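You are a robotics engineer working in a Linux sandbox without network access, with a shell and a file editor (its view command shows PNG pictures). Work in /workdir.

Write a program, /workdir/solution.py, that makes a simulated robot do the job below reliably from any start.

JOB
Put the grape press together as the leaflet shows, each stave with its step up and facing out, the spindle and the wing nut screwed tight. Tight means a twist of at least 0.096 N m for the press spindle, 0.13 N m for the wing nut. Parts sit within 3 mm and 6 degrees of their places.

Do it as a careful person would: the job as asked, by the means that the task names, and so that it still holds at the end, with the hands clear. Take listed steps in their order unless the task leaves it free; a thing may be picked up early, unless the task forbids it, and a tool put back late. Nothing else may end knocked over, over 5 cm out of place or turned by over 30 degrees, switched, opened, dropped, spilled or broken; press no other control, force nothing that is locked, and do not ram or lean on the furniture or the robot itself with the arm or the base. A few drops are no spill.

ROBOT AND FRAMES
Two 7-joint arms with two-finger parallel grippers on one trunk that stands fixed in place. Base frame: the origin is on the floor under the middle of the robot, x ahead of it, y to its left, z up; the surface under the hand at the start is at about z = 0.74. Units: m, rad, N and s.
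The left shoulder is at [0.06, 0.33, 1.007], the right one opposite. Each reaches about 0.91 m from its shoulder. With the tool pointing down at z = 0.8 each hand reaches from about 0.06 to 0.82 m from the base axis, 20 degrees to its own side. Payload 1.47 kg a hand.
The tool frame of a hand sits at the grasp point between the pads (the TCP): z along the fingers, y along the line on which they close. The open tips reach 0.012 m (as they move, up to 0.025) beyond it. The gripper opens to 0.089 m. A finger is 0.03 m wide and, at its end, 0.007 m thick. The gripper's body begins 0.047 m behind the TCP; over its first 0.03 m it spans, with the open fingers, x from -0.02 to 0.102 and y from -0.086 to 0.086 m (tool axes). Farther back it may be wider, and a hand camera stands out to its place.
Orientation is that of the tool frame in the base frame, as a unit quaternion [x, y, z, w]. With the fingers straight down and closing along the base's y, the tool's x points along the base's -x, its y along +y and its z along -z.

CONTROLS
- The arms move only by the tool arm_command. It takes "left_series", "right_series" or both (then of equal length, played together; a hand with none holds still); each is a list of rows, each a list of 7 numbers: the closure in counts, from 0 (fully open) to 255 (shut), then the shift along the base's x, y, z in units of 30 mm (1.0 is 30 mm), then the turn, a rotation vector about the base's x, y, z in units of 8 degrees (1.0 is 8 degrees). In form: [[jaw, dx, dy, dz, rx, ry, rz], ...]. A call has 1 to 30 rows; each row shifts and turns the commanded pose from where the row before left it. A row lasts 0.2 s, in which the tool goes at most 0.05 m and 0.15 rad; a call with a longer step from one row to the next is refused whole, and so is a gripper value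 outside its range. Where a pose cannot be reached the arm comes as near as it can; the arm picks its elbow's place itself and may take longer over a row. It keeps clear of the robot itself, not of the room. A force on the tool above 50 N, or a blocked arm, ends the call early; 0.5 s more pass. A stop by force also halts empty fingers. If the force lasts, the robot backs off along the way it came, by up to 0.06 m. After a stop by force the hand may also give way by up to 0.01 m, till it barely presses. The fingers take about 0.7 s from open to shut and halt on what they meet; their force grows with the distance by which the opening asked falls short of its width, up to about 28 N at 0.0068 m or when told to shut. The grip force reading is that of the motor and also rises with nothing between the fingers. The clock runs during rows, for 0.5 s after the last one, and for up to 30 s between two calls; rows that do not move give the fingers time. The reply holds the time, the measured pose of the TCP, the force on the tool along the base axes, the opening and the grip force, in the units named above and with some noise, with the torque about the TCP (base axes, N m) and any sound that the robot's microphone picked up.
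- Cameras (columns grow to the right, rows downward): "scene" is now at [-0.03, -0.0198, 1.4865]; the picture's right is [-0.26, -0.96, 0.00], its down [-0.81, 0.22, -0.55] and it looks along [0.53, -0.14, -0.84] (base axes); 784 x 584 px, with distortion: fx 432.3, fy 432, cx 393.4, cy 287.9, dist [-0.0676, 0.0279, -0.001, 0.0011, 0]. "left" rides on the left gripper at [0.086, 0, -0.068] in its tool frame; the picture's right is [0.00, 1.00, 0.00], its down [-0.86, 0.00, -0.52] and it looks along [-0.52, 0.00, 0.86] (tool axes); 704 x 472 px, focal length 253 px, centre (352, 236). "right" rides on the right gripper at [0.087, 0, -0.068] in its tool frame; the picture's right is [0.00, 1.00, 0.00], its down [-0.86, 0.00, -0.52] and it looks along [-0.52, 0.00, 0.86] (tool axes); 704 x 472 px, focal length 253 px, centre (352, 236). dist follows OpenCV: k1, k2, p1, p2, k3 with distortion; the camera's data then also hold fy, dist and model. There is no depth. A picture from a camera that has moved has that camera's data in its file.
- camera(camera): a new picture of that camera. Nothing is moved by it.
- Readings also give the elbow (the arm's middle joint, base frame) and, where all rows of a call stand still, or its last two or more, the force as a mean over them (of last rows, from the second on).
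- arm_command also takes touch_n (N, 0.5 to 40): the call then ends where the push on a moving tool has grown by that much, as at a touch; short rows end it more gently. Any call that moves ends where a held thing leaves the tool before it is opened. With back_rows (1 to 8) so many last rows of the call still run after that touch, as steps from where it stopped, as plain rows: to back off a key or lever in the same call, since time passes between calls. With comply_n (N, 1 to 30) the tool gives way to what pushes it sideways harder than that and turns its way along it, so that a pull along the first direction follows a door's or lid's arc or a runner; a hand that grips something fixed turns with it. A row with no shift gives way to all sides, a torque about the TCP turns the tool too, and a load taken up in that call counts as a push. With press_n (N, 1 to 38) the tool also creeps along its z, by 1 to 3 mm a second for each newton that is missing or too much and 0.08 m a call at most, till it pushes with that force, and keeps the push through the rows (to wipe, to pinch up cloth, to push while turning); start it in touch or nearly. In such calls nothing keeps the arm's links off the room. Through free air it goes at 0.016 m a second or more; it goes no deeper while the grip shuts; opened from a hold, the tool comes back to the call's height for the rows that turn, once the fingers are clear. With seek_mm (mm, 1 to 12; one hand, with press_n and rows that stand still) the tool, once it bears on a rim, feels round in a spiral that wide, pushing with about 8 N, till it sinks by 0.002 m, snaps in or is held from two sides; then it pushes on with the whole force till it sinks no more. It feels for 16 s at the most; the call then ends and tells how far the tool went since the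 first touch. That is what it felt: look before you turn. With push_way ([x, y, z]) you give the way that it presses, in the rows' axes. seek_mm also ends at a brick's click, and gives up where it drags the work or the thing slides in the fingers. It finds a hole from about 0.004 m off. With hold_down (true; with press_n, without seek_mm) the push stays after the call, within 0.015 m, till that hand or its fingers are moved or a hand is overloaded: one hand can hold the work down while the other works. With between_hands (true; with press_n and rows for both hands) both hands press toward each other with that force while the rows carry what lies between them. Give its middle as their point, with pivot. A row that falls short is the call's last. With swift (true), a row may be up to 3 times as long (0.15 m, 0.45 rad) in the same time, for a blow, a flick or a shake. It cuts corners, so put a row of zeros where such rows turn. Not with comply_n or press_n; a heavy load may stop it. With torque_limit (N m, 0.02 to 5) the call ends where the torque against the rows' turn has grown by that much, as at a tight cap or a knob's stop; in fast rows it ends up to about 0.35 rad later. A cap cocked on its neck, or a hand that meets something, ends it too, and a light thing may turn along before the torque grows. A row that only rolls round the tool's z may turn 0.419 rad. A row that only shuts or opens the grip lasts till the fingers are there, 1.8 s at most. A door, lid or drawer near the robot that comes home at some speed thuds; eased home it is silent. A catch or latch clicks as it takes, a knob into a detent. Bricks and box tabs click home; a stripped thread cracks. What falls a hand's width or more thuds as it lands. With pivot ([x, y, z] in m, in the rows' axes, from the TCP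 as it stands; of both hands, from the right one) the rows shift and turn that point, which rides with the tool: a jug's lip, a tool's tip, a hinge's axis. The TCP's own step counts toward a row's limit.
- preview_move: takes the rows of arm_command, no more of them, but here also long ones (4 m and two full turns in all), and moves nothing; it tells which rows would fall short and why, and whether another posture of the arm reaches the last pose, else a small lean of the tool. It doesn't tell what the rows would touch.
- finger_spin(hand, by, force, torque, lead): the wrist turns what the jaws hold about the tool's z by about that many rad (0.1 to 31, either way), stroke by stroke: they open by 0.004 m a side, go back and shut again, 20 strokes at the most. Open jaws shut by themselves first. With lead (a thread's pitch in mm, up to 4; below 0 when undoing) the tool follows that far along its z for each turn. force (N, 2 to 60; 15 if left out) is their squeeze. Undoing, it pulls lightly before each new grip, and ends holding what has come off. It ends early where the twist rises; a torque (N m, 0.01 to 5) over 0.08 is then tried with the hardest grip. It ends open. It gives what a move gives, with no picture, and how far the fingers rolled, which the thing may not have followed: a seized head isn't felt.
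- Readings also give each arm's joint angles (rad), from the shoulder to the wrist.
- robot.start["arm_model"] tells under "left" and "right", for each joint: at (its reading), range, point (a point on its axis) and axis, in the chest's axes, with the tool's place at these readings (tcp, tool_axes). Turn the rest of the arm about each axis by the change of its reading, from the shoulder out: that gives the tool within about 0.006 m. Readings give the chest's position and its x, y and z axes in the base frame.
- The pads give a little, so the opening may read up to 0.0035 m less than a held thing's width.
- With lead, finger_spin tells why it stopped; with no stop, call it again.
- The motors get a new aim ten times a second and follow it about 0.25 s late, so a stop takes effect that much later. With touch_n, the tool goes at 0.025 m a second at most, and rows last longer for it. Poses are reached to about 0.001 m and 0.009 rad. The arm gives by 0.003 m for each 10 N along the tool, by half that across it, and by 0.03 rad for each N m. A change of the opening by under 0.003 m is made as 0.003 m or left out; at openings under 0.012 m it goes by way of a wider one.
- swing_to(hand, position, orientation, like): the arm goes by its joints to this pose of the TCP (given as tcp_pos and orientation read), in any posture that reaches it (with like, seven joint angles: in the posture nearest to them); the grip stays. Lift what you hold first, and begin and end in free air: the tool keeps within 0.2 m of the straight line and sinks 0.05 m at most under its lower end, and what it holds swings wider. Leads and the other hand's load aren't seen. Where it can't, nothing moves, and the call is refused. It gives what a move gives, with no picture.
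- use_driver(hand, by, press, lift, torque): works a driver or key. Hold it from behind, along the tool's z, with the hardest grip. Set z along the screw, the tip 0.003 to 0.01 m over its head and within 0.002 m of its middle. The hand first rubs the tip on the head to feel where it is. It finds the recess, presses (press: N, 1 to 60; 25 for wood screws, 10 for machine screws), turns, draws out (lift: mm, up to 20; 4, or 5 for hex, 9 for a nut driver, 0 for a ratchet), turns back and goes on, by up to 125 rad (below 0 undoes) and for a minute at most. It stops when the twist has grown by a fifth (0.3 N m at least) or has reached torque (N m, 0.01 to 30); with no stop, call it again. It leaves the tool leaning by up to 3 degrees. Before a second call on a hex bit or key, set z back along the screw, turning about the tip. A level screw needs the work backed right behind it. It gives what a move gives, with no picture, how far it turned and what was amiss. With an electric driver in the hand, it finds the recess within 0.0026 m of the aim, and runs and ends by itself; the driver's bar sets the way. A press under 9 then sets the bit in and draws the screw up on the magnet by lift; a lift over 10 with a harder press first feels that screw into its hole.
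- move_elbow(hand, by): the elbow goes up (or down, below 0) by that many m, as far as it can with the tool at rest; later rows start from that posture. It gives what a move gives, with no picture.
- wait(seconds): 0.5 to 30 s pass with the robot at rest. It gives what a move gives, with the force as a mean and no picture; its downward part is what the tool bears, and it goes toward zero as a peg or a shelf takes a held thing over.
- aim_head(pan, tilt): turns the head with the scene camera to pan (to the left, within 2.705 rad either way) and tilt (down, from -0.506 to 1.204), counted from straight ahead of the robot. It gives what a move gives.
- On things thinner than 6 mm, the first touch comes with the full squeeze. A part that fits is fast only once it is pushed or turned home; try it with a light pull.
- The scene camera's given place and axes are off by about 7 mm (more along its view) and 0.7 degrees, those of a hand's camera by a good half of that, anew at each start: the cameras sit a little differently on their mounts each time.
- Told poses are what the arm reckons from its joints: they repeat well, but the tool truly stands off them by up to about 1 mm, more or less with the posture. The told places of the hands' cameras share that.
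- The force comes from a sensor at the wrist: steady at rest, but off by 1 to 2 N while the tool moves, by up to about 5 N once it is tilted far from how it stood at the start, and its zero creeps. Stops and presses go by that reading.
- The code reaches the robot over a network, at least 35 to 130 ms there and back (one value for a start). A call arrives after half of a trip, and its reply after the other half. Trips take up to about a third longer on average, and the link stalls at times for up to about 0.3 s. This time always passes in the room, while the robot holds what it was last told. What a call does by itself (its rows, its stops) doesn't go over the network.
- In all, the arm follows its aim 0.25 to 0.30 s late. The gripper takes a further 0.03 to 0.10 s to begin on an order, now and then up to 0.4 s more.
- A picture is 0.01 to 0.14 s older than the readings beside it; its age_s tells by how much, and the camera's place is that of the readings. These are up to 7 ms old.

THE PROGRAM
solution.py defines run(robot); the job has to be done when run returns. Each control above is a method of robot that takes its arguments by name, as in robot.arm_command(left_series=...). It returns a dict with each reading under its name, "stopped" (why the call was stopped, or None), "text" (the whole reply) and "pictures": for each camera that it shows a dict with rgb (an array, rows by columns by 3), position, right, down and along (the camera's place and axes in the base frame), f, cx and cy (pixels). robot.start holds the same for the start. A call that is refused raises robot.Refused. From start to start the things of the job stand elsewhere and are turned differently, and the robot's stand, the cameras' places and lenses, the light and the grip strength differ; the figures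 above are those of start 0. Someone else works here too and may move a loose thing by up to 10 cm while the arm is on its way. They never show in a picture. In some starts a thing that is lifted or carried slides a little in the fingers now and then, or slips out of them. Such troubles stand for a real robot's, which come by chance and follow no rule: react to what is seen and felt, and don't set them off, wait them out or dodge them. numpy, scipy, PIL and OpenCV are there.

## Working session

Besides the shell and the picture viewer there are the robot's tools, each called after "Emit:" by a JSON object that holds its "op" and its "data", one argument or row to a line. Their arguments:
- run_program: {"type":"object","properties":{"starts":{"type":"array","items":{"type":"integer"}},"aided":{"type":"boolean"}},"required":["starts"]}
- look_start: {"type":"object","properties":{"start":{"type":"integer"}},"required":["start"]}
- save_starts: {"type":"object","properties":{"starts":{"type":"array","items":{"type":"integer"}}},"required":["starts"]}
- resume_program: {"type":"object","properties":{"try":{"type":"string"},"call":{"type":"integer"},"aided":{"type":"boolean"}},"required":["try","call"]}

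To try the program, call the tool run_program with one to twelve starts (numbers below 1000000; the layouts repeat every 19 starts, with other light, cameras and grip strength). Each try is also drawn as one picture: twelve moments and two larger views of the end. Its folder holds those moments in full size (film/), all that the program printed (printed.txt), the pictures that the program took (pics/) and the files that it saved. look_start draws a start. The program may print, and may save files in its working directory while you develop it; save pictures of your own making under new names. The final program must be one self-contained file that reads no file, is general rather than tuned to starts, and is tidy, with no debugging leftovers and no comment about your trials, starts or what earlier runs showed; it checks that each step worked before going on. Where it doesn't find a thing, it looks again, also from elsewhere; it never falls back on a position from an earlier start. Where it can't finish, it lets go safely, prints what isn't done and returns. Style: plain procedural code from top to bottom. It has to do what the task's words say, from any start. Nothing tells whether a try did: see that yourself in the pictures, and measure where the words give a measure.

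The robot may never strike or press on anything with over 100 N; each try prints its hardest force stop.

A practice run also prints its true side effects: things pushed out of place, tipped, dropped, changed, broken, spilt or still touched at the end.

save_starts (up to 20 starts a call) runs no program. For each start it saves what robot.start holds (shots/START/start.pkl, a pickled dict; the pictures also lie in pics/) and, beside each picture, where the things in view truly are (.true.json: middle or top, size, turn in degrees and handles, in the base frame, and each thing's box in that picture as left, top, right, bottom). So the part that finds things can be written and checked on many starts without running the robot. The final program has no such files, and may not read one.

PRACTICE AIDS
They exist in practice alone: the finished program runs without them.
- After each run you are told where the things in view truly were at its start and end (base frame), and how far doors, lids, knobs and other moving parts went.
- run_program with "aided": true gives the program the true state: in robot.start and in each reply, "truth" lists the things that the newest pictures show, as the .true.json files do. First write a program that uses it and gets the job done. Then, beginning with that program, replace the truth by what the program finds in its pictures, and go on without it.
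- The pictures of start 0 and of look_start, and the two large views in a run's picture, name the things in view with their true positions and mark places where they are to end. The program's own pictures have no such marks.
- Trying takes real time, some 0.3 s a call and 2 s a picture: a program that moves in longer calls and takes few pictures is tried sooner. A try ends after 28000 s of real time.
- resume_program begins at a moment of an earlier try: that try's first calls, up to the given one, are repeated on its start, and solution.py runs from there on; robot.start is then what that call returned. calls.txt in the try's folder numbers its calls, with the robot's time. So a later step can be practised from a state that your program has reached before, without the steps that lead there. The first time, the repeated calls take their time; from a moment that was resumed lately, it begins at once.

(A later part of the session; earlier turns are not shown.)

Emit:
{"op": "run_program", "data": {
  "starts": [176,183,184,185,186,187,188,189,190,191,192,193]
}}

```text
start 176: the program ran to its end; ended at 1340 s after 668 calls; force stops 0; side effects: none; picture: runs/046_start176/film.png
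truly, at the start (base frame, m): press base middle [0.449, -0.14, 0.774], turned -90.0 degrees; drain disc middle [0.335, -0.63, 0.748], turned -147.0 degrees; pocket hoop middle [0.495, -0.39, 0.751], turned -90.0 degrees; oak stave middle [0.532, 0.268, 0.798], turned -92.0 degrees; oak stave middle [0.53, 0.218, 0.798], turned -92.0 degrees; oak stave middle [0.528, 0.168, 0.798], turned -92.0 degrees; oak stave middle [0.526, 0.118, 0.798], turned -92.0 degrees; oak stave middle [0.524, 0.068, 0.798], turned -92.0 degrees; oak stave middle [0.521, 0.018, 0.798], turned -92.0 degrees; oak stave middle [0.592, 0.266, 0.798], turned -92.0 degrees; oak stave middle [0.59, 0.216, 0.798], turned -92.0 degrees; oak stave middle [0.588, 0.166, 0.798], turned -92.0 degrees; oak stave middle [0.586, 0.116, 0.798], turned -92.0 degrees; oak stave middle [0.584, 0.066, 0.798], turned -92.0 degrees; oak stave middle [0.581, 0.016, 0.798], turned -92.0 degrees; top hoop middle [0.324, 0.099, 0.75], turned 169.0 degrees
truly, at the end (base frame, m): press base middle [0.449, -0.14, 0.774], turned -90.0 degrees; pocket hoop middle [0.462, -0.139, 0.791], turned -90.0 degrees; oak stave middle [0.397, -0.176, 0.832], turned -60.0 degrees; oak stave middle [0.462, -0.066, 0.832], turned 180.0 degrees; oak stave middle [0.499, -0.076, 0.832], turned 150.0 degrees; oak stave middle [0.535, -0.139, 0.832], turned 90.0 degrees; oak stave middle [0.498, -0.203, 0.832], turned 30.0 degrees; oak stave middle [0.461, -0.213, 0.832], turned 0.0 degrees; oak stave middle [0.425, -0.076, 0.832], turned -150.0 degrees; oak stave middle [0.398, -0.103, 0.832], turned -120.0 degrees; oak stave middle [0.387, -0.14, 0.832], turned -91.0 degrees; oak stave middle [0.425, -0.203, 0.832], turned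 -30.0 degrees; oak stave middle [0.526, -0.102, 0.832], turned 120.0 degrees; oak stave middle [0.526, -0.176, 0.832], turned 60.0 degrees; top hoop middle [0.462, -0.14, 0.877], turned 92.0 degrees; pressing plate middle [0.461, -0.14, 0.824], turned -5.0 degrees
END calls 668 cpu 111

start 183: the program ran to its end; ended at 4778 s after 1606 calls; force stops 0; side effects: none; picture: runs/046_start183/film.png
truly, at the start (base frame, m): press base middle [0.545, -0.036, 0.774], turned -92.0 degrees; drain disc middle [0.447, -0.519, 0.748], turned 6.0 degrees; pocket hoop middle [0.583, -0.295, 0.751], turned -88.0 degrees; oak stave middle [0.626, 0.389, 0.798], turned -96.0 degrees; oak stave middle [0.621, 0.339, 0.798], turned -96.0 degrees; oak stave middle [0.615, 0.289, 0.798], turned -96.0 degrees; oak stave middle [0.61, 0.24, 0.798], turned -96.0 degrees; oak stave middle [0.605, 0.19, 0.798], turned -96.0 degrees; oak stave middle [0.599, 0.14, 0.798], turned -96.0 degrees; oak stave middle [0.686, 0.382, 0.798], turned -96.0 degrees; oak stave middle [0.68, 0.332, 0.798], turned -96.0 degrees; oak stave middle [0.675, 0.283, 0.798], turned -96.0 degrees; oak stave middle [0.67, 0.233, 0.798], turned -96.0 degrees; oak stave middle [0.664, 0.183, 0.798], turned -96.0 degrees; oak stave middle [0.659, 0.134, 0.798], turned -96.0 degrees; top hoop middle [0.46, 0.21, 0.75], turned 173.0 degrees
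truly, at the end (base frame, m): press base middle [0.545, -0.036, 0.774], turned -92.0 degrees; drain disc middle [0.558, -0.035, 0.788], turned 96.0 degrees; pocket hoop middle [0.557, -0.035, 0.791], turned -92.0 degrees; oak stave middle [0.559, 0.04, 0.833], turned 178.0 degrees; oak stave middle [0.622, -0.001, 0.832], turned 119.0 degrees; oak stave middle [0.63, -0.038, 0.833], turned 89.0 degrees; oak stave middle [0.619, -0.073, 0.833], turned 58.0 degrees; oak stave middle [0.591, -0.099, 0.833], turned 28.0 degrees; oak stave middle [0.555, -0.108, 0.833], turned -2.0 degrees; oak stave middle [0.522, 0.031, 0.833], turned -152.0 degrees; oak stave middle [0.492, 0.004, 0.833], turned -122.0 degrees; oak stave middle [0.483, -0.034, 0.833], turned -91.0 degrees; oak stave middle [0.492, -0.071, 0.832], turned -62.0 degrees; oak stave middle [0.519, -0.098, 0.833], turned -32.0 degrees; oak stave middle [0.596, 0.027, 0.832], turned 148.0 degrees; top hoop middle [0.554, -0.031, 0.877], turned 141.0 degrees
77.6 -39.2 778.4|-18.7 t77.0] 0.38 z-0.23
## hunt v1060 spindle [364.2 -94.6 749.6|103.8 t24.8] 0.28 z0.91
## hunt v1078 spindle [376.8 -275.4 862.1|-29.6 t30.0] 0.25 z-0.87
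## hunt v1097 spindle [597.0 113.9 771.7|175.8 t85.9] 0.38 z-0.07
## hunt v1115 spindle [612.5 254.4 768.1|28.4 t88.2] 0.34 z-0.03
## hunt v1134 spindle [706.0 -380.2 748.3|179.9 t88.8] 0.32 z0.02
## hunt v1162 spindle [614.8 273.7 762.0|41.7 t86.8] 0.36 z0.06
## hunt v1180 spindle [602.7 162.8 768.2|-170.5 t88.7] 0.33 z-0.02
## spot right [428.5 -206.7 740.3|39.0 t0.0] tool [416.4 -185.8 826.8|-60.0 t60.0] wt -86
TROUBLE c1186 the fingers missed the spindle
## hunt v1205 spindle [675.6 -35.1 749.1|-15.1 t89.7] 0.35 z0.01
## hunt v1223 spindle [683.9 -71.8 876.7|-7.2 t43.5] 0.28 z-0.72
## hunt v1241 spindle [675.3 -34.6 746.1|165.1 t88.3] 0.36 z0.03
## hunt v1259 spindle [421.9 -79.0 871.3|17.4 t31.3] 0.28 z-0.85
## hunt v1277 spindle [414.6 -298.6 862.5|-17.5 t30.0] 0.25 z-0.87
## hunt v1296 spindle [612.6 253.8 768.4|-6.1 t87.9] 0.38 z-0.04
## hunt v1314 spindle [612.7 254.0 769.2|-6.7 t87.5] 0.37 z-0.04
## hunt v1333 spindle [706.2 -380.2 747.7|-0.0 t89.0] 0.32 z0.02
## hunt v1351 spindle [276.0 -479.3 878.6|-49.7 t86.9] 0.21 z-0.05
## hunt v1370 spindle [614.6 273.5 762.5|-6.2 t87.2] 0.36 z0.05
## hunt v1388 spindle [615.0 273.6 762.4|143.9 t87.2] 0.36 z0.05
## spot left [463.5 234.0 748.8|-30.0 t90.0] tool [426.5 170.0 768.8|-120.0 t0.0] wt -96
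TROUBLE c1394 the fingers missed the spindle
## hunt v1414 spindle [564.9 -91.3 902.1|-77.7 t31.4] 0.34 z-0.85
## hunt v1432 spindle [699.5 -92.9 740.8|-15.2 t51.9] 0.26 z0.62
## hunt v1450 spindle [675.3 -35.2 748.9|-11.7 t89.6] 0.36 z-0.01
## hunt v1468 spindle [364.3 -94.5 749.1|-55.5 t24.7] 0.27 z0.91
## hunt v1486 spindle [420.2 -298.3 864.4|34.6 t30.8] 0.25 z-0.86
## hunt v1505 spindle [612.4 253.9 768.6|2.4 t87.8] 0.37 z-0.04
## hunt v1523 spindle [597.0 113.7 773.6|173.1 t85.5] 0.37 z-0.08
## hunt v1542 spindle [706.1 -380.4 748.3|179.7 t88.7] 0.32 z0.02
## hunt v1560 spindle [250.5 -470.1 872.8|39.9 t30.0] 0.22 z-0.87
## hunt v1579 spindle [614.6 273.9 762.4|-6.1 t87.2] 0.36 z0.05
## hunt v1597 spindle [598.0 316.8 748.1|-116.0 t88.5] 0.34 z-0.03
## spot left [446.6 241.0 748.8|-15.0 t90.0] tool [439.4 214.0 768.8|-105.0 t0.0] wt -88
TROUBLE c1603 the fingers missed the spindle
Not done, because the fingers missed the spindle: the spindle, the pressing plate, the first block, the second block, the wing nut.
END calls 1606 cpu 2307

start 184: the program ran to its end; ended at 1371 s after 659 calls; force stops 0; side effects: none; picture: runs/046_start184/film.png
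truly, at the start (base frame, m): press base middle [0.499, -0.09, 0.774], turned -90.0 degrees; drain disc middle [0.371, -0.503, 0.748], turned -180.0 degrees; pocket hoop middle [0.541, -0.349, 0.751], turned -92.0 degrees; oak stave middle [0.496, 0.337, 0.798], turned -91.0 degrees; oak stave middle [0.495, 0.287, 0.798], turned -91.0 degrees; oak stave middle [0.495, 0.237, 0.798], turned -91.0 degrees; oak stave middle [0.494, 0.187, 0.798], turned -91.0 degrees; oak stave middle [0.493, 0.137, 0.798], turned -91.0 degrees; oak stave middle [0.493, 0.087, 0.798], turned -91.0 degrees; oak stave middle [0.556, 0.336, 0.798], turned -91.0 degrees; oak stave middle [0.555, 0.286, 0.798], turned -91.0 degrees; oak stave middle [0.555, 0.236, 0.798], turned -91.0 degrees; oak stave middle [0.554, 0.186, 0.798], turned -91.0 degrees; oak stave middle [0.553, 0.136, 0.798], turned -91.0 degrees; oak stave middle [0.553, 0.086, 0.798], turned -91.0 degrees; top hoop middle [0.343, 0.148, 0.75], turned 121.0 degrees
truly, at the end (base frame, m): press base middle [0.499, -0.09, 0.774], turned -90.0 degrees; pocket hoop middle [0.511, -0.089, 0.791], turned -90.0 degrees; oak stave middle [0.548, -0.025, 0.832], turned 150.0 degrees; oak stave middle [0.575, -0.052, 0.832], turned 120.0 degrees; oak stave middle [0.585, -0.09, 0.832], turned 90.0 degrees; oak stave middle [0.575, -0.126, 0.832], turned 60.0 degrees; oak stave middle [0.548, -0.153, 0.832], turned 30.0 degrees; oak stave middle [0.512, -0.163, 0.832], turned 0.0 degrees; oak stave middle [0.474, -0.025, 0.832], turned -151.0 degrees; oak stave middle [0.447, -0.053, 0.832], turned -121.0 degrees; oak stave middle [0.437, -0.089, 0.832], turned -91.0 degrees; oak stave middle [0.512, -0.016, 0.832], turned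 -180.0 degrees; oak stave middle [0.447, -0.126, 0.832], turned -60.0 degrees; oak stave middle [0.474, -0.153, 0.832], turned -30.0 degrees; top hoop middle [0.51, -0.089, 0.877], turned 31.0 degrees; pressing plate middle [0.512, -0.089, 0.824], turned -18.0 degrees
END calls 659 cpu 122

start 185: the program ran to its end; ended at 1434 s after 691 calls; force stops 0; side effects: none; picture: runs/046_start185/film.png
truly, at the start (base frame, m): press base middle [0.453, -0.092, 0.774], turned -91.0 degrees; drain disc middle [0.302, -0.485, 0.748], turned -80.0 degrees; pocket hoop middle [0.495, -0.34, 0.751], turned -90.0 degrees; oak stave middle [0.519, 0.332, 0.798], turned -97.0 degrees; oak stave middle [0.513, 0.282, 0.798], turned -97.0 degrees; oak stave middle [0.507, 0.232, 0.798], turned -97.0 degrees; oak stave middle [0.501, 0.183, 0.798], turned -97.0 degrees; oak stave middle [0.495, 0.133, 0.798], turned -97.0 degrees; oak stave middle [0.489, 0.083, 0.798], turned -97.0 degrees; oak stave middle [0.578, 0.325, 0.798], turned -97.0 degrees; oak stave middle [0.572, 0.275, 0.798], turned -97.0 degrees; oak stave middle [0.567, 0.225, 0.798], turned -97.0 degrees; oak stave middle [0.561, 0.176, 0.798], turned -97.0 degrees; oak stave middle [0.555, 0.126, 0.798], turned -97.0 degrees; oak stave middle [0.549, 0.076, 0.798], turned -97.0 degrees; top hoop middle [0.322, 0.153, 0.75], turned -98.0 degrees
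truly, at the end (base frame, m): press base middle [0.454, -0.092, 0.774], turned -91.0 degrees; pocket hoop middle [0.466, -0.092, 0.791], turned -91.0 degrees; oak stave middle [0.505, -0.028, 0.832], turned 149.0 degrees; oak stave middle [0.531, -0.056, 0.832], turned 119.0 degrees; oak stave middle [0.54, -0.093, 0.832], turned 89.0 degrees; oak stave middle [0.53, -0.13, 0.832], turned 59.0 degrees; oak stave middle [0.502, -0.157, 0.832], turned 29.0 degrees; oak stave middle [0.465, -0.166, 0.832], turned -1.0 degrees; oak stave middle [0.431, -0.027, 0.832], turned -151.0 degrees; oak stave middle [0.403, -0.053, 0.832], turned -121.0 degrees; oak stave middle [0.393, -0.09, 0.832], turned -91.0 degrees; oak stave middle [0.401, -0.127, 0.832], turned -61.0 degrees; oak stave middle [0.468, -0.018, 0.832], turned 179.0 degrees; oak stave middle [0.427, -0.155, 0.832], turned -31.0 degrees; top hoop middle [0.468, -0.092, 0.877], turned 168.0 degrees; pressing plate middle [0.466, -0.091, 0.824], turned 5.0 degrees
END calls 691 cpu 115

start 186: the program ran to its end; ended at 1452 s after 719 calls; force stops 0; side effects: none; picture: runs/046_start186/film.png
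truly, at the start (base frame, m): press base middle [0.478, -0.131, 0.774], turned -91.0 degrees; drain disc middle [0.371, -0.549, 0.748], turned -106.0 degrees; pocket hoop middle [0.545, -0.39, 0.751], turned -90.0 degrees; oak stave middle [0.592, 0.312, 0.798], turned -84.0 degrees; oak stave middle [0.597, 0.262, 0.798], turned -84.0 degrees; oak stave middle [0.602, 0.212, 0.798], turned -84.0 degrees; oak stave middle [0.607, 0.162, 0.798], turned -84.0 degrees; oak stave middle [0.612, 0.113, 0.798], turned -84.0 degrees; oak stave middle [0.616, 0.063, 0.798], turned -84.0 degrees; oak stave middle [0.652, 0.317, 0.798], turned -84.0 degrees; oak stave middle [0.657, 0.268, 0.798], turned -84.0 degrees; oak stave middle [0.662, 0.218, 0.798], turned -84.0 degrees; oak stave middle [0.667, 0.168, 0.798], turned -84.0 degrees; oak stave middle [0.671, 0.118, 0.798], turned -84.0 degrees; oak stave middle [0.676, 0.069, 0.798], turned -84.0 degrees; top hoop middle [0.43, 0.1, 0.75], turned -80.0 degrees
truly, at the end (base frame, m): press base middle [0.478, -0.131, 0.774], turned -91.0 degrees; pocket hoop middle [0.49, -0.132, 0.791], turned -91.0 degrees; oak stave middle [0.528, -0.069, 0.832], turned 148.0 degrees; oak stave middle [0.555, -0.097, 0.832], turned 119.0 degrees; oak stave middle [0.553, -0.171, 0.832], turned 59.0 degrees; oak stave middle [0.564, -0.134, 0.832], turned 89.0 degrees; oak stave middle [0.526, -0.197, 0.832], turned 29.0 degrees; oak stave middle [0.489, -0.206, 0.832], turned -1.0 degrees; oak stave middle [0.427, -0.093, 0.832], turned -122.0 degrees; oak stave middle [0.425, -0.168, 0.832], turned -61.0 degrees; oak stave middle [0.492, -0.058, 0.832], turned 179.0 degrees; oak stave middle [0.452, -0.195, 0.832], turned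 -31.0 degrees; oak stave middle [0.417, -0.13, 0.832], turned -91.0 degrees; oak stave middle [0.455, -0.067, 0.832], turned -152.0 degrees; top hoop middle [0.49, -0.131, 0.877], turned -125.0 degrees; pressing plate middle [0.491, -0.131, 0.824], turned -1.0 degrees
TROUBLE c78 the fingers missed the drain disc
END calls 719 cpu 154

start 187: the program ran to its end; ended at 1580 s after 781 calls; force stops 0; side effects: none; picture: runs/046_start187/film.png
truly, at the start (base frame, m): press base middle [0.599, -0.04, 0.774], turned -90.0 degrees; drain disc middle [0.556, -0.49, 0.748], turned 42.0 degrees; pocket hoop middle [0.641, -0.28, 0.751], turned -87.0 degrees; oak stave middle [0.632, 0.402, 0.798], turned -93.0 degrees; oak stave middle [0.629, 0.352, 0.798], turned -93.0 degrees; oak stave middle [0.627, 0.302, 0.798], turned -93.0 degrees; oak stave middle [0.625, 0.252, 0.798], turned -93.0 degrees; oak stave middle [0.622, 0.202, 0.798], turned -93.0 degrees; oak stave middle [0.62, 0.152, 0.798], turned -93.0 degrees; oak stave middle [0.692, 0.399, 0.798], turned -93.0 degrees; oak stave middle [0.689, 0.349, 0.798], turned -93.0 degrees; oak stave middle [0.687, 0.299, 0.798], turned -93.0 degrees; oak stave middle [0.685, 0.249, 0.798], turned -93.0 degrees; oak stave middle [0.682, 0.199, 0.798], turned -93.0 degrees; oak stave middle [0.68, 0.149, 0.798], turned -93.0 degrees; top hoop middle [0.477, 0.238, 0.75], turned -178.0 degrees
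truly, at the end (base frame, m): press base middle [0.599, -0.04, 0.774], turned -90.0 degrees; pocket hoop middle [0.611, -0.039, 0.791], turned -90.0 degrees; oak stave middle [0.648, 0.025, 0.832], turned 150.0 degrees; oak stave middle [0.675, -0.002, 0.832], turned 120.0 degrees; oak stave middle [0.685, -0.039, 0.832], turned 90.0 degrees; oak stave middle [0.675, -0.076, 0.832], turned 60.0 degrees; oak stave middle [0.648, -0.103, 0.832], turned 30.0 degrees; oak stave middle [0.611, -0.113, 0.832], turned 0.0 degrees; oak stave middle [0.574, 0.025, 0.832], turned -150.0 degrees; oak stave middle [0.548, -0.003, 0.832], turned -120.0 degrees; oak stave middle [0.537, -0.039, 0.832], turned -90.0 degrees; oak stave middle [0.547, -0.076, 0.832], turned -60.0 degrees; oak stave middle [0.574, -0.103, 0.832], turned -30.0 degrees; oak stave middle [0.611, 0.035, 0.832], turned 180.0 degrees; top hoop middle [0.611, -0.039, 0.877], turned 152.0 degrees; pressing plate middle [0.611, -0.039, 0.824], turned -53.0 degrees
END calls 781 cpu 125

start 188: the program ran to its end; ended at 1346 s after 659 calls; force stops 0; side effects: none; picture: runs/046_start188/film.png
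truly, at the start (base frame, m): press base middle [0.449, 0.01, 0.774], turned -90.0 degrees; drain disc middle [0.31, -0.423, 0.748], turned 157.0 degrees; pocket hoop middle [0.495, -0.24, 0.751], turned -90.0 degrees; oak stave middle [0.504, 0.43, 0.798], turned -87.0 degrees; oak stave middle [0.507, 0.38, 0.798], turned -87.0 degrees; oak stave middle [0.509, 0.33, 0.798], turned -87.0 degrees; oak stave middle [0.511, 0.28, 0.798], turned -87.0 degrees; oak stave middle [0.514, 0.23, 0.798], turned -87.0 degrees; oak stave middle [0.516, 0.181, 0.798], turned -87.0 degrees; oak stave middle [0.564, 0.433, 0.798], turned -87.0 degrees; oak stave middle [0.566, 0.383, 0.798], turned -87.0 degrees; oak stave middle [0.569, 0.333, 0.798], turned -87.0 degrees; oak stave middle [0.571, 0.283, 0.798], turned -87.0 degrees; oak stave middle [0.573, 0.233, 0.798], turned -87.0 degrees; oak stave middle [0.576, 0.183, 0.798], turned -87.0 degrees; top hoop middle [0.336, 0.233, 0.75], turned 97.0 degrees
truly, at the end (base frame, m): press base middle [0.449, 0.01, 0.774], turned -90.0 degrees; pocket hoop middle [0.461, 0.011, 0.791], turned -90.0 degrees; oak stave middle [0.498, 0.075, 0.832], turned 150.0 degrees; oak stave middle [0.525, 0.048, 0.832], turned 120.0 degrees; oak stave middle [0.535, 0.01, 0.832], turned 90.0 degrees; oak stave middle [0.525, -0.027, 0.832], turned 60.0 degrees; oak stave middle [0.461, -0.063, 0.832], turned 0.0 degrees; oak stave middle [0.498, -0.053, 0.832], turned 30.0 degrees; oak stave middle [0.424, 0.075, 0.832], turned -150.0 degrees; oak stave middle [0.397, 0.048, 0.832], turned -120.0 degrees; oak stave middle [0.387, 0.01, 0.832], turned -90.0 degrees; oak stave middle [0.397, -0.027, 0.832], turned -60.0 degrees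; oak stave middle [0.461, 0.084, 0.832], turned 180.0 degrees; oak stave middle [0.424, -0.054, 0.832], turned -30.0 degrees; top hoop middle [0.462, 0.01, 0.877], turned 6.0 degrees; pressing plate middle [0.462, 0.01, 0.824], turned -5.0 degrees
TROUBLE c547 the left arm was stopped on its way up
TROUBLE c548 the block slipped out of the fingers [687.2 154.1 990.5|-13.0 t32.3]
END calls 659 cpu 113

start 189: the program ran to its end; ended at 1371 s after 655 calls; force stops 0; side effects: none; picture: runs/046_start189/film.png
truly, at the start (base frame, m): press base middle [0.549, -0.04, 0.774], turned -90.0 degrees; drain disc middle [0.4, -0.543, 0.748], turned 48.0 degrees; pocket hoop middle [0.59, -0.276, 0.751], turned -91.0 degrees; oak stave middle [0.7, 0.383, 0.798], turned -108.0 degrees; oak stave middle [0.685, 0.336, 0.798], turned -108.0 degrees; oak stave middle [0.67, 0.288, 0.798], turned -108.0 degrees; oak stave middle [0.654, 0.24, 0.798], turned -108.0 degrees; oak stave middle [0.639, 0.193, 0.798], turned -108.0 degrees; oak stave middle [0.623, 0.145, 0.798], turned -108.0 degrees; oak stave middle [0.757, 0.365, 0.798], turned -108.0 degrees; oak stave middle [0.742, 0.317, 0.798], turned -108.0 degrees; oak stave middle [0.727, 0.27, 0.798], turned -108.0 degrees; oak stave middle [0.711, 0.222, 0.798], turned -108.0 degrees; oak stave middle [0.696, 0.174, 0.798], turned -108.0 degrees; oak stave middle [0.68, 0.127, 0.798], turned -108.0 degrees; top hoop middle [0.458, 0.18, 0.75], turned -99.0 degrees
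truly, at the end (base frame, m): press base middle [0.549, -0.04, 0.774], turned -90.0 degrees; pocket hoop middle [0.561, -0.039, 0.791], turned -90.0 degrees; oak stave middle [0.487, -0.039, 0.832], turned -90.0 degrees; oak stave middle [0.561, 0.035, 0.832], turned -180.0 degrees; oak stave middle [0.635, -0.039, 0.832], turned 90.0 degrees; oak stave middle [0.626, -0.076, 0.832], turned 60.0 degrees; oak stave middle [0.598, -0.103, 0.832], turned 30.0 degrees; oak stave middle [0.562, -0.113, 0.832], turned 0.0 degrees; oak stave middle [0.524, 0.025, 0.832], turned -150.0 degrees; oak stave middle [0.497, -0.002, 0.832], turned -120.0 degrees; oak stave middle [0.497, -0.076, 0.832], turned -60.0 degrees; oak stave middle [0.525, -0.103, 0.832], turned -30.0 degrees; oak stave middle [0.598, 0.024, 0.832], turned 150.0 degrees; oak stave middle [0.625, -0.002, 0.832], turned 120.0 degrees; top hoop middle [0.562, -0.038, 0.877], turned -128.0 degrees; pressing plate middle [0.562, -0.04, 0.824], turned 142.0 degrees
END calls 655 cpu 122

start 190: the program ran to its end; ended at 1455 s after 719 calls; force stops 0; side effects: none; picture: runs/046_start190/film.png
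truly, at the start (base frame, m): press base middle [0.499, -0.19, 0.774], turned -90.0 degrees; drain disc middle [0.357, -0.57, 0.748], turned 14.0 degrees; pocket hoop middle [0.545, -0.44, 0.751], turned -90.0 degrees; oak stave middle [0.539, 0.227, 0.798], turned -92.0 degrees; oak stave middle [0.538, 0.177, 0.798], turned -92.0 degrees; oak stave middle [0.536, 0.127, 0.798], turned -92.0 degrees; oak stave middle [0.534, 0.077, 0.798], turned -92.0 degrees; oak stave middle [0.532, 0.027, 0.798], turned -92.0 degrees; oak stave middle [0.53, -0.023, 0.798], turned -92.0 degrees; oak stave middle [0.599, 0.225, 0.798], turned -92.0 degrees; oak stave middle [0.598, 0.175, 0.798], turned -92.0 degrees; oak stave middle [0.596, 0.125, 0.798], turned -92.0 degrees; oak stave middle [0.594, 0.075, 0.798], turned -92.0 degrees; oak stave middle [0.592, 0.025, 0.798], turned -92.0 degrees; oak stave middle [0.59, -0.025, 0.798], turned -92.0 degrees; top hoop middle [0.373, 0.066, 0.75], turned -82.0 degrees
truly, at the end (base frame, m): press base middle [0.499, -0.19, 0.774], turned -90.0 degrees; pocket hoop middle [0.511, -0.19, 0.791], turned -90.0 degrees; oak stave middle [0.437, -0.19, 0.832], turned -90.0 degrees; oak stave middle [0.511, -0.116, 0.832], turned 180.0 degrees; oak stave middle [0.548, -0.125, 0.832], turned 150.0 degrees; oak stave middle [0.585, -0.189, 0.832], turned 90.0 degrees; oak stave middle [0.549, -0.253, 0.832], turned 30.0 degrees; oak stave middle [0.511, -0.264, 0.832], turned 0.0 degrees; oak stave middle [0.475, -0.126, 0.832], turned -150.0 degrees; oak stave middle [0.447, -0.152, 0.832], turned -120.0 degrees; oak stave middle [0.447, -0.227, 0.832], turned -60.0 degrees; oak stave middle [0.474, -0.254, 0.832], turned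 -30.0 degrees; oak stave middle [0.575, -0.153, 0.832], turned 120.0 degrees; oak stave middle [0.575, -0.226, 0.832], turned 60.0 degrees; top hoop middle [0.512, -0.189, 0.877], turned -128.0 degrees; pressing plate middle [0.511, -0.19, 0.824], turned -18.0 degrees
TROUBLE c607 the fingers missed the block
END calls 719 cpu 122

start 191: the program ran to its end; ended at 1393 s after 674 calls; force stops 0; side effects: none; picture: runs/046_start191/film.png
truly, at the start (base frame, m): press base middle [0.449, -0.14, 0.774], turned -90.0 degrees; drain disc middle [0.326, -0.671, 0.748], turned 149.0 degrees; pocket hoop middle [0.495, -0.39, 0.751], turned -90.0 degrees; oak stave middle [0.499, 0.313, 0.798], turned -96.0 degrees; oak stave middle [0.494, 0.264, 0.798], turned -96.0 degrees; oak stave middle [0.488, 0.214, 0.798], turned -96.0 degrees; oak stave middle [0.482, 0.164, 0.798], turned -96.0 degrees; oak stave middle [0.477, 0.115, 0.798], turned -96.0 degrees; oak stave middle [0.471, 0.065, 0.798], turned -96.0 degrees; oak stave middle [0.559, 0.307, 0.798], turned -96.0 degrees; oak stave middle [0.553, 0.257, 0.798], turned -96.0 degrees; oak stave middle [0.548, 0.207, 0.798], turned -96.0 degrees; oak stave middle [0.542, 0.158, 0.798], turned -96.0 degrees; oak stave middle [0.536, 0.108, 0.798], turned -96.0 degrees; oak stave middle [0.531, 0.058, 0.798], turned -96.0 degrees; top hoop middle [0.334, 0.073, 0.75], turned -86.0 degrees
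truly, at the end (base frame, m): press base middle [0.449, -0.14, 0.774], turned -90.0 degrees; pocket hoop middle [0.461, -0.14, 0.791], turned -90.0 degrees; oak stave middle [0.397, -0.177, 0.832], turned -60.0 degrees; oak stave middle [0.461, -0.066, 0.832], turned -180.0 degrees; oak stave middle [0.525, -0.103, 0.832], turned 120.0 degrees; oak stave middle [0.535, -0.14, 0.832], turned 90.0 degrees; oak stave middle [0.498, -0.204, 0.832], turned 30.0 degrees; oak stave middle [0.462, -0.214, 0.832], turned 1.0 degrees; oak stave middle [0.424, -0.076, 0.832], turned -150.0 degrees; oak stave middle [0.397, -0.103, 0.832], turned -120.0 degrees; oak stave middle [0.387, -0.14, 0.832], turned -90.0 degrees; oak stave middle [0.425, -0.204, 0.832], turned -30.0 degrees; oak stave middle [0.498, -0.076, 0.832], turned 150.0 degrees; oak stave middle [0.526, -0.177, 0.832], turned 60.0 degrees; top hoop middle [0.461, -0.138, 0.877], turned -147.0 degrees; pressing plate middle [0.462, -0.139, 0.824], turned 54.0 degrees
TROUBLE c538 the fingers missed the block
END calls 674 cpu 112

start 192: the program ran to its end; ended at 4666 s after 1470 calls; force stops 1, the hardest at 50 N; side effects: none; picture: runs/046_start192/film.png
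truly, at the start (base frame, m): press base middle [0.599, -0.14, 0.774], turned -90.0 degrees; drain disc middle [0.44, -0.535, 0.748], turned 143.0 degrees; pocket hoop middle [0.635, -0.397, 0.751], turned -88.0 degrees; oak stave middle [0.654, 0.297, 0.798], turned -91.0 degrees; oak stave middle [0.653, 0.247, 0.798], turned -91.0 degrees; oak stave middle [0.652, 0.197, 0.798], turned -91.0 degrees; oak stave middle [0.651, 0.147, 0.798], turned -91.0 degrees; oak stave middle [0.649, 0.097, 0.798], turned -91.0 degrees; oak stave middle [0.648, 0.047, 0.798], turned -91.0 degrees; oak stave middle [0.714, 0.296, 0.798], turned -91.0 degrees; oak stave middle [0.713, 0.246, 0.798], turned -91.0 degrees; oak stave middle [0.712, 0.196, 0.798], turned -91.0 degrees; oak stave middle [0.71, 0.146, 0.798], turned -91.0 degrees; oak stave middle [0.709, 0.096, 0.798], turned -91.0 degrees; oak stave middle [0.708, 0.046, 0.798], turned -91.0 degrees; top hoop middle [0.5, 0.098, 0.75], turned -99.0 degrees
truly, at the end (base frame, m): press base middle [0.599, -0.14, 0.774], turned -90.0 degrees; drain disc middle [0.612, -0.139, 0.788], turned -115.0 degrees; pocket hoop middle [0.612, -0.14, 0.791], turned -67.0 degrees; oak stave middle [0.654, 0.297, 0.798], turned -91.0 degrees; oak stave middle [0.653, 0.247, 0.798], turned -91.0 degrees; oak stave middle [0.652, 0.197, 0.798], turned -91.0 degrees; oak stave middle [0.651, 0.147, 0.798], turned -91.0 degrees; oak stave middle [0.649, 0.097, 0.798], turned -91.0 degrees; oak stave middle [0.648, 0.047, 0.798], turned -91.0 degrees; oak stave middle [0.714, 0.296, 0.798], turned -91.0 degrees; oak stave middle [0.713, 0.246, 0.798], turned -91.0 degrees; oak stave middle [0.712, 0.196, 0.798], turned -91.0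 degrees; oak stave middle [0.71, 0.146, 0.798], turned -91.0 degrees; oak stave middle [0.709, 0.096, 0.798], turned -91.0 degrees; oak stave middle [0.708, 0.046, 0.798], turned -91.0 degrees; top hoop middle [0.5, 0.098, 0.75], turned -99.0 degrees
16.0 t45.0] 0.30 z0.71
## hunt v831 pocket hoop [499.7 98.3 729.1|6.5 t7.4] 0.30 z0.99
## hunt v850 pocket hoop [625.5 -325.0 815.6|-39.0 t45.0] 0.26 z0.71
## hunt v869 pocket hoop [500.0 97.6 729.1|-161.0 t7.7] 0.31 z0.99
## hunt v888 pocket hoop [698.7 -742.6 780.3|118.9 t44.8] 0.17 z0.71
## hunt v907 pocket hoop [861.2 277.7 786.3|81.4 t41.6] 0.54 z0.75
TROUBLE c907 the pocket hoop lies out of reach
## hunt v950 pocket hoop [617.9 -143.8 801.3|-154.9 t13.8] 0.39 z0.97
## hunt v969 pocket hoop [572.8 -31.0 778.6|-119.2 t44.4] 0.20 z0.71
## hunt v988 pocket hoop [389.4 -214.6 780.9|166.4 t40.0] 0.15 z0.77
## hunt v1006 pocket hoop [573.4 -389.6 778.3|91.7 t43.5] 0.18 z0.73
## hunt v1025 pocket hoop [498.9 98.2 729.1|10.3 t9.0] 0.30 z0.99
## hunt v1044 pocket hoop [681.9 -412.3 799.6|-51.0 t44.8] 0.23 z0.71
## hunt v1063 pocket hoop [499.9 98.2 729.1|-152.3 t8.3] 0.31 z0.99
TROUBLE c1077 the right arm was stopped on its way
## hunt v1121 pocket hoop [612.8 -144.3 799.7|-157.3 t12.2] 0.38 z0.98
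## hunt v1140 pocket hoop [564.0 -29.1 779.7|-118.8 t44.8] 0.19 z0.71
## hunt v1159 pocket hoop [690.2 -323.1 781.9|-55.3 t44.2] 0.22 z0.72
## hunt v1177 pocket hoop [573.2 -392.6 778.3|90.9 t43.6] 0.17 z0.72
## hunt v1196 pocket hoop [500.8 97.3 729.1|88.1 t6.8] 0.29 z0.99
## hunt v1215 pocket hoop [684.2 -373.0 790.6|-41.2 t43.8] 0.25 z0.72
## hunt v1234 pocket hoop [500.3 97.6 729.1|-156.2 t7.7] 0.30 z0.99
## hunt v1253 pocket hoop [694.1 -736.7 785.1|105.5 t45.0] 0.17 z0.71
## hunt v1272 pocket hoop [862.7 292.3 784.7|82.2 t41.6] 0.54 z0.75
TROUBLE c1272 the pocket hoop lies out of reach
## hunt v1315 pocket hoop [617.8 -144.2 801.6|-154.9 t13.3] 0.39 z0.97
## hunt v1334 pocket hoop [614.2 10.0 784.6|-149.2 t45.0] 0.20 z0.71
## hunt v1354 pocket hoop [626.5 16.5 779.9|139.7 t43.7] 0.19 z0.72
## hunt v1373 pocket hoop [782.7 -476.7 823.4|18.3 t43.0] 0.24 z0.73
## hunt v1392 pocket hoop [500.5 97.2 729.1|-146.1 t7.7] 0.30 z0.99
## hunt v1411 pocket hoop [684.0 -371.3 792.9|-44.8 t44.4] 0.25 z0.71
## hunt v1430 pocket hoop [498.4 98.1 729.1|6.0 t9.5] 0.30 z0.99
## hunt v1449 pocket hoop [645.2 -729.3 791.7|-122.7 t45.0] 0.15 z0.71
## hunt v1468 pocket hoop [863.9 314.7 782.5|80.6 t40.7] 0.54 z0.76
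TROUBLE c1468 the pocket hoop lies out of reach
Not done, because the pocket hoop lies out of reach: the pocket hoop, the back staves, the front staves, the top hoop, the spindle, the pressing plate, the first block, the second block, the wing nut.
END calls 1470 cpu 2524

start 193: the program ran to its end; ended at 1484 s after 762 calls; force stops 0; side effects: none; picture: runs/046_start193/film.png
truly, at the start (base frame, m): press base middle [0.48, -0.041, 0.774], turned -87.0 degrees; drain disc middle [0.382, -0.509, 0.748], turned 96.0 degrees; pocket hoop middle [0.536, -0.288, 0.751], turned -91.0 degrees; oak stave middle [0.535, 0.355, 0.798], turned -67.0 degrees; oak stave middle [0.555, 0.309, 0.798], turned -67.0 degrees; oak stave middle [0.574, 0.263, 0.798], turned -67.0 degrees; oak stave middle [0.594, 0.217, 0.798], turned -67.0 degrees; oak stave middle [0.614, 0.171, 0.798], turned -67.0 degrees; oak stave middle [0.634, 0.125, 0.798], turned -67.0 degrees; oak stave middle [0.59, 0.378, 0.798], turned -67.0 degrees; oak stave middle [0.61, 0.333, 0.798], turned -67.0 degrees; oak stave middle [0.629, 0.287, 0.798], turned -67.0 degrees; oak stave middle [0.649, 0.241, 0.798], turned -67.0 degrees; oak stave middle [0.669, 0.195, 0.798], turned -67.0 degrees; oak stave middle [0.689, 0.149, 0.798], turned -67.0 degrees; top hoop middle [0.393, 0.192, 0.75], turned -89.0 degrees
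truly, at the end (base frame, m): press base middle [0.48, -0.041, 0.774], turned -87.0 degrees; pocket hoop middle [0.493, -0.041, 0.791], turned -88.0 degrees; oak stave middle [0.496, -0.114, 0.832], turned 2.0 degrees; oak stave middle [0.533, -0.104, 0.832], turned 32.0 degrees; oak stave middle [0.558, -0.075, 0.832], turned 62.0 degrees; oak stave middle [0.567, -0.038, 0.832], turned 92.0 degrees; oak stave middle [0.555, -0.002, 0.832], turned 122.0 degrees; oak stave middle [0.431, -0.08, 0.832], turned -57.0 degrees; oak stave middle [0.527, 0.025, 0.832], turned 152.0 degrees; oak stave middle [0.49, 0.033, 0.832], turned -178.0 degrees; oak stave middle [0.459, -0.106, 0.832], turned -27.0 degrees; oak stave middle [0.42, -0.044, 0.832], turned -88.0 degrees; oak stave middle [0.428, -0.006, 0.832], turned -118.0 degrees; oak stave middle [0.454, 0.023, 0.832], turned -148.0 degrees; top hoop middle [0.494, -0.039, 0.877], turned -160.0 degrees; pressing plate middle [0.494, -0.04, 0.824], turned -7.0 degrees
TROUBLE c650 the block slipped out of the fingers [345.3 348.2 984.2|-90.1 t31.8]
END calls 762 cpu 127
```

```bash
cd /workdir; L=runs/046_start183/log.txt; n=$(grep -n "STEP 16" $L | head -1 | cut -d: -f1); sed -n "$n,+62p" $L | cut -c1-190; grep -E "TROUBLE" $L | head -20
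```

```text
STEP 16 the spindle  call 534 cpu 125
 c535 1052 l travel/swing [299.6 360.1 1100.0|-0.0 t0.3] F[0.4, -0.3, -0.2] T[0.04, 0.06, 0.01] w13.9 
 c536 1054 r travel/swing [627.6 -490.5 939.7|93.2 t0.2] F[-0.2, -0.5, 0.5] T[0.09, -0.04, 0.0] w29.5 
 c537 1056 r sight/travel [627.0 -490.1 923.4|93.0 t0.0] F[-0.6, -0.8, 0.6] T[0.14, -0.1, 0.0] w29.5 
 c538 1058 r sight/set_jaws [627.0 -490.1 923.4|93.0 t0.0] F[-0.4, -0.3, 0.7] T[0.06, -0.07, 0.01] w35.5 
   FIT v539 sight/refit spindle's stand [628.0 -489.2 740.5|-11.5 t0.0] q0.90 moved [-0.0 -0.3 0.2|0.6 t0.0]
 c540 1059 r fetch/grasp [628.0 -489.3 888.5|93.5 t0.0] F[-0.6, -0.5, 0.8] T[0.1, -0.09, 0.0] w35.5 
 c541 1062 r fetch/grasp [628.3 -489.3 858.0|93.5 t0.0] F[-0.6, -0.8, 0.5] T[0.14, -0.1, 0.01] w35.5 
 c542 1064 r fetch/grasp [628.2 -489.2 848.1|93.5 t0.0] F[-0.5, -0.9, 1.0] T[0.17, -0.07, 0.01] w35.5 
 c543 1065 r grasp/set_jaws [628.3 -489.2 848.3|93.5 t0.0] F[-0.5, -0.6, 1.0] T[0.1, -0.11, 0.01] w15.6 
 c544 1068 r grasp/rise [628.0 -489.0 908.2|93.5 t0.0] F[-0.4, -0.7, -1.6] T[0.13, -0.07, 0.0] w15.6 
 c545 1070 r bring/travel [628.3 -489.7 1055.4|93.5 t0.0] F[-0.4, -0.7, -1.0] T[0.14, -0.07, -0.01] w15.6 
 c546 1072 r travel/swing [587.4 -89.5 1055.8|153.5 t0.4] F[-2.2, 1.8, -0.4] T[-0.1, -0.29, 0.0] w0.0 ['heard: thud', 'stopped (right hand): the held thing left the tool; the commanded pose 
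TROUBLE c546 the spindle slipped out of the fingers [587.4 -89.5 1055.8|153.5 t0.4]
 c547 1074 r let_go/set_jaws [584.7 -82.5 1056.7|154.2 t0.2] F[-0.6, -0.9, 0.1] T[0.16, -0.09, 0.0] w10.1 
 c548 1075 r let_go/rise [589.3 -93.9 1081.2|152.9 t0.2] F[-0.5, -0.9, 0.5] T[0.16, -0.07, 0.0] w10.1 
STEP 16 the spindle  call 548 cpu 126
 c549 1077 r travel/swing [627.3 -490.1 939.5|93.7 t0.1] F[0.2, -0.8, 0.4] T[0.15, 0.02, 0.0] w10.1 
 c550 1079 r sight/travel [628.0 -489.1 923.8|93.4 t0.1] F[-0.5, -0.9, 0.5] T[0.18, -0.08, 0.01] w10.1 
 c551 1080 r sight/set_jaws [628.0 -489.1 923.8|93.4 t0.1] F[-0.6, -0.8, 0.5] T[0.15, -0.09, 0.0] w36.0 
   FIT v552 sight/refit spindle's stand [627.6 -489.5 740.5|-11.4 t0.0] q0.74 moved [0.4 0.8 0.2|0.1 t0.0]
 c553 1082 r fetch/grasp [627.6 -489.2 888.6|93.4 t0.1] F[-0.1, -0.6, 0.7] T[0.12, -0.01, 0.0] w36.0 
 c554 1084 r fetch/grasp [627.9 -489.3 858.6|93.4 t0.1] F[-0.5, -0.8, 0.9] T[0.17, -0.07, 0.0] w36.0 
 c555 1086 r fetch/grasp [628.0 -489.4 848.3|93.4 t0.1] F[-0.4, -0.3, 0.6] T[0.08, -0.05, 0.01] w36.0 
 c556 1088 r grasp/set_jaws [628.0 -489.5 848.5|93.6 t0.1] F[-0.3, -0.6, 1.0] T[0.11, -0.04, 0.01] w0.0 
TROUBLE c556 the fingers missed the spindle
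 c557 1089 r let_go/set_jaws [628.0 -489.5 848.5|93.6 t0.1] F[-0.5, -0.5, 0.9] T[0.1, -0.07, 0.01] w10.1 
 c558 1091 r let_go/rise [627.7 -489.4 872.9|93.6 t0.1] F[-0.5, -0.8, 0.7] T[0.16, -0.07, 0.0] w10.1 
STEP 16 the spindle  call 558 cpu 126
 c559 1092 r sight/travel [627.5 -489.2 939.9|93.6 t0.1] F[-0.4, -0.7, 0.7] T[0.13, -0.06, 0.0] w10.1 
 c560 1093 r travel/swing [627.5 -489.2 939.7|93.6 t0.1] F[-0.2, -0.7, 0.4] T[0.13, -0.03, 0.01] w10.1 
 c561 1095 r sight/travel [627.2 -489.7 923.2|93.6 t0.1] F[-0.2, -0.3, 0.5] T[0.08, -0.04, 0.0] w10.1 
 c562 1096 r sight/set_jaws [627.2 -489.7 923.2|93.6 t0.1] F[-0.4, -0.7, 0.7] T[0.14, -0.06, 0.0] w36.0 
   FIT v563 sight/refit spindle's stand [627.5 -489.0 740.6|-11.3 t0.0] q0.69 moved [-0.2 0.4 0.3|0.1 t0.0]
 c564 1098 r fetch/grasp [627.4 -489.3 888.7|93.6 t0.1] F[-0.5, -0.6, 0.7] T[0.12, -0.07, 0.0] w36.0 
 c565 1101 r fetch/grasp [627.7 -489.3 858.3|93.6 t0.1] F[-0.2, -0.6, 0.9] T[0.12, -0.02, 0.01] w36.0 
 c566 1102 r fetch/grasp [628.0 -489.2 848.8|93.6 t0.1] F[-0.5, -1.0, 0.6] T[0.18, -0.07, 0.0] w36.0 
 c567 1104 r grasp/set_jaws [628.0 -489.2 848.8|93.6 t0.1] F[-0.1, -0.9, 0.8] T[0.16, -0.02, 0.0] w0.0 
TROUBLE c567 the fingers missed the spindle
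 c568 1106 r let_go/set_jaws [628.0 -489.2 848.8|93.6 t0.1] F[-0.1, -0.6, 0.8] T[0.12, -0.02, 0.0] w10.1 
 c569 1107 r let_go/rise [627.7 -489.3 873.6|93.6 t0.1] F[-0.4, -0.5, 0.5] T[0.1, -0.07, 0.0] w10.1 
STEP 16 the spindle  call 569 cpu 126
 c570 1109 r views_round/travel [627.8 -489.4 939.9|93.6 t0.1] F[-0.6, -0.6, 0.7] T[0.13, -0.09, 0.0] w10.1 
 c571 1114 r travel/swing [587.5 -89.7 940.4|-85.4 t0.1] F[-0.4, -0.8, 0.4] T[0.15, -0.06, 0.0] w10.1 
 c572 1116 r views_round/set_jaws [587.5 -89.7 940.3|-85.4 t0.1] F[-0.3, -0.9, 0.6] T[0.17, -0.04, 0.0] w88.8 
 c574 1119 r travel/swing [587.5 -89.2 940.3|24.5 t0.1] F[-0.4, -0.6, 0.5] T[0.14, -0.06, 0.01] w88.8 
 c575 1120 r views_round/set_jaws [587.7 -89.5 940.1|24.5 t0.1] F[-0.6, -0.5, 0.8] T[0.11, -0.09, -0.01] w88.8 
 c577 1123 r travel/swing [587.2 -89.8 940.2|134.5 t0.2] F[-0.3, -0.7, 0.7] T[0.14, -0.05, 0.0] w88.8 
 c578 1124 r views_round/set_jaws [587.3 -90.0 940.3|134.5 t0.1] F[-0.3, -0.3, 0.7] T[0.08, -0.05, 0.01] w88.8 
hunt v579 spindle [597.1 -82.7 876.1|83.1 t36.8] 0.33 z-0.80
hunt v579 spindle [674.2 -35.8 764.2|138.0 t83.0] 0.30 z-0.12
hunt v579 spindle [674.2 -35.8 763.7|-17.1 t83.0] 0.30 z-0.12
 c580 1157 r travel/swing [603.5 -41.3 939.9|-81.9 t0.2] F[-0.2, -0.4, 0.7] T[0.1, -0.03, 0.0] w88.8 
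 c581 1158 r views_round/set_jaws [603.5 -41.3 940.1|-81.8 t0.3] F[-0.5, -0.6, 0.7] T[0.12, -0.08, -0.01] w88.8 
 c583 1161 r travel/swing [603.5 -41.4 939.9|28.0 t0.1] F[-0.1, -0.1, 0.8] T[0.04, -0.03, 0.0] w88.8 
 c584 1162 r views_round/set_jaws [603.5 -41.3 940.0|27.9 t0.1] F[-0.3, -0.3, 0.7] T[0.07, -0.05, 0.01] w88.8 
 c586 1166 r travel/swing [603.4 -41.3 940.2|138.3 t0.2] F[-0.3, -0.1, 0.7] T[0.05, -0.05, 0.0] w88.8 
 c587 1167 r views_round/set_jaws [603.1 -41.0 940.2|138.2 t0.2] F[-0.3, -0.5, 0.9] T[0.11, -0.05, 0.0] w88.8 
## hunt v588 spindle [619.6 -20.8 902.7|39.9 t33.9] 0.33 z-0.83
 c589 1180 r travel/swing [618.7 -36.4 940.3|-82.1 t0.2] F[-0.3, -0.4, 0.5] T[0.1, -0.05, 0.0] w88.8 
 c590 1181 r views_round/set_jaws [618.7 -36.5 940.3|-82.1 t0.2] F[-0.4, -0.5, 0.7] T[0.11, -0.07, 0.0] w88.8 
 c592 1184 r travel/swing [618.5 -36.7 940.6|27.7 t0.2] F[-0.2, -0.2, 0.7] T[0.06, -0.03, 0.0] w88.8 
 c593 1185 r views_round/set_jaws [618.4 -36.7 940.5|27.5 t0.1] F[-0.2, -0.3, 0.8] T[0.08, -0.03, 0.0] w88.8 
TROUBLE c102 the pocket hoop slipped out of the fingers [519.7 -333.8 915.6|121.8 t0.0]
TROUBLE c546 the spindle slipped out of the fingers [587.4 -89.5 1055.8|153.5 t0.4]
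TROUBLE c556 the fingers missed the spindle
TROUBLE c567 the fingers missed the spindle
TROUBLE c777 the fingers missed the spindle
TROUBLE c986 the fingers missed the spindle
TROUBLE c1186 the fingers missed the spindle
TROUBLE c1394 the fingers missed the spindle
TROUBLE c1603 the fingers missed the spindle
```

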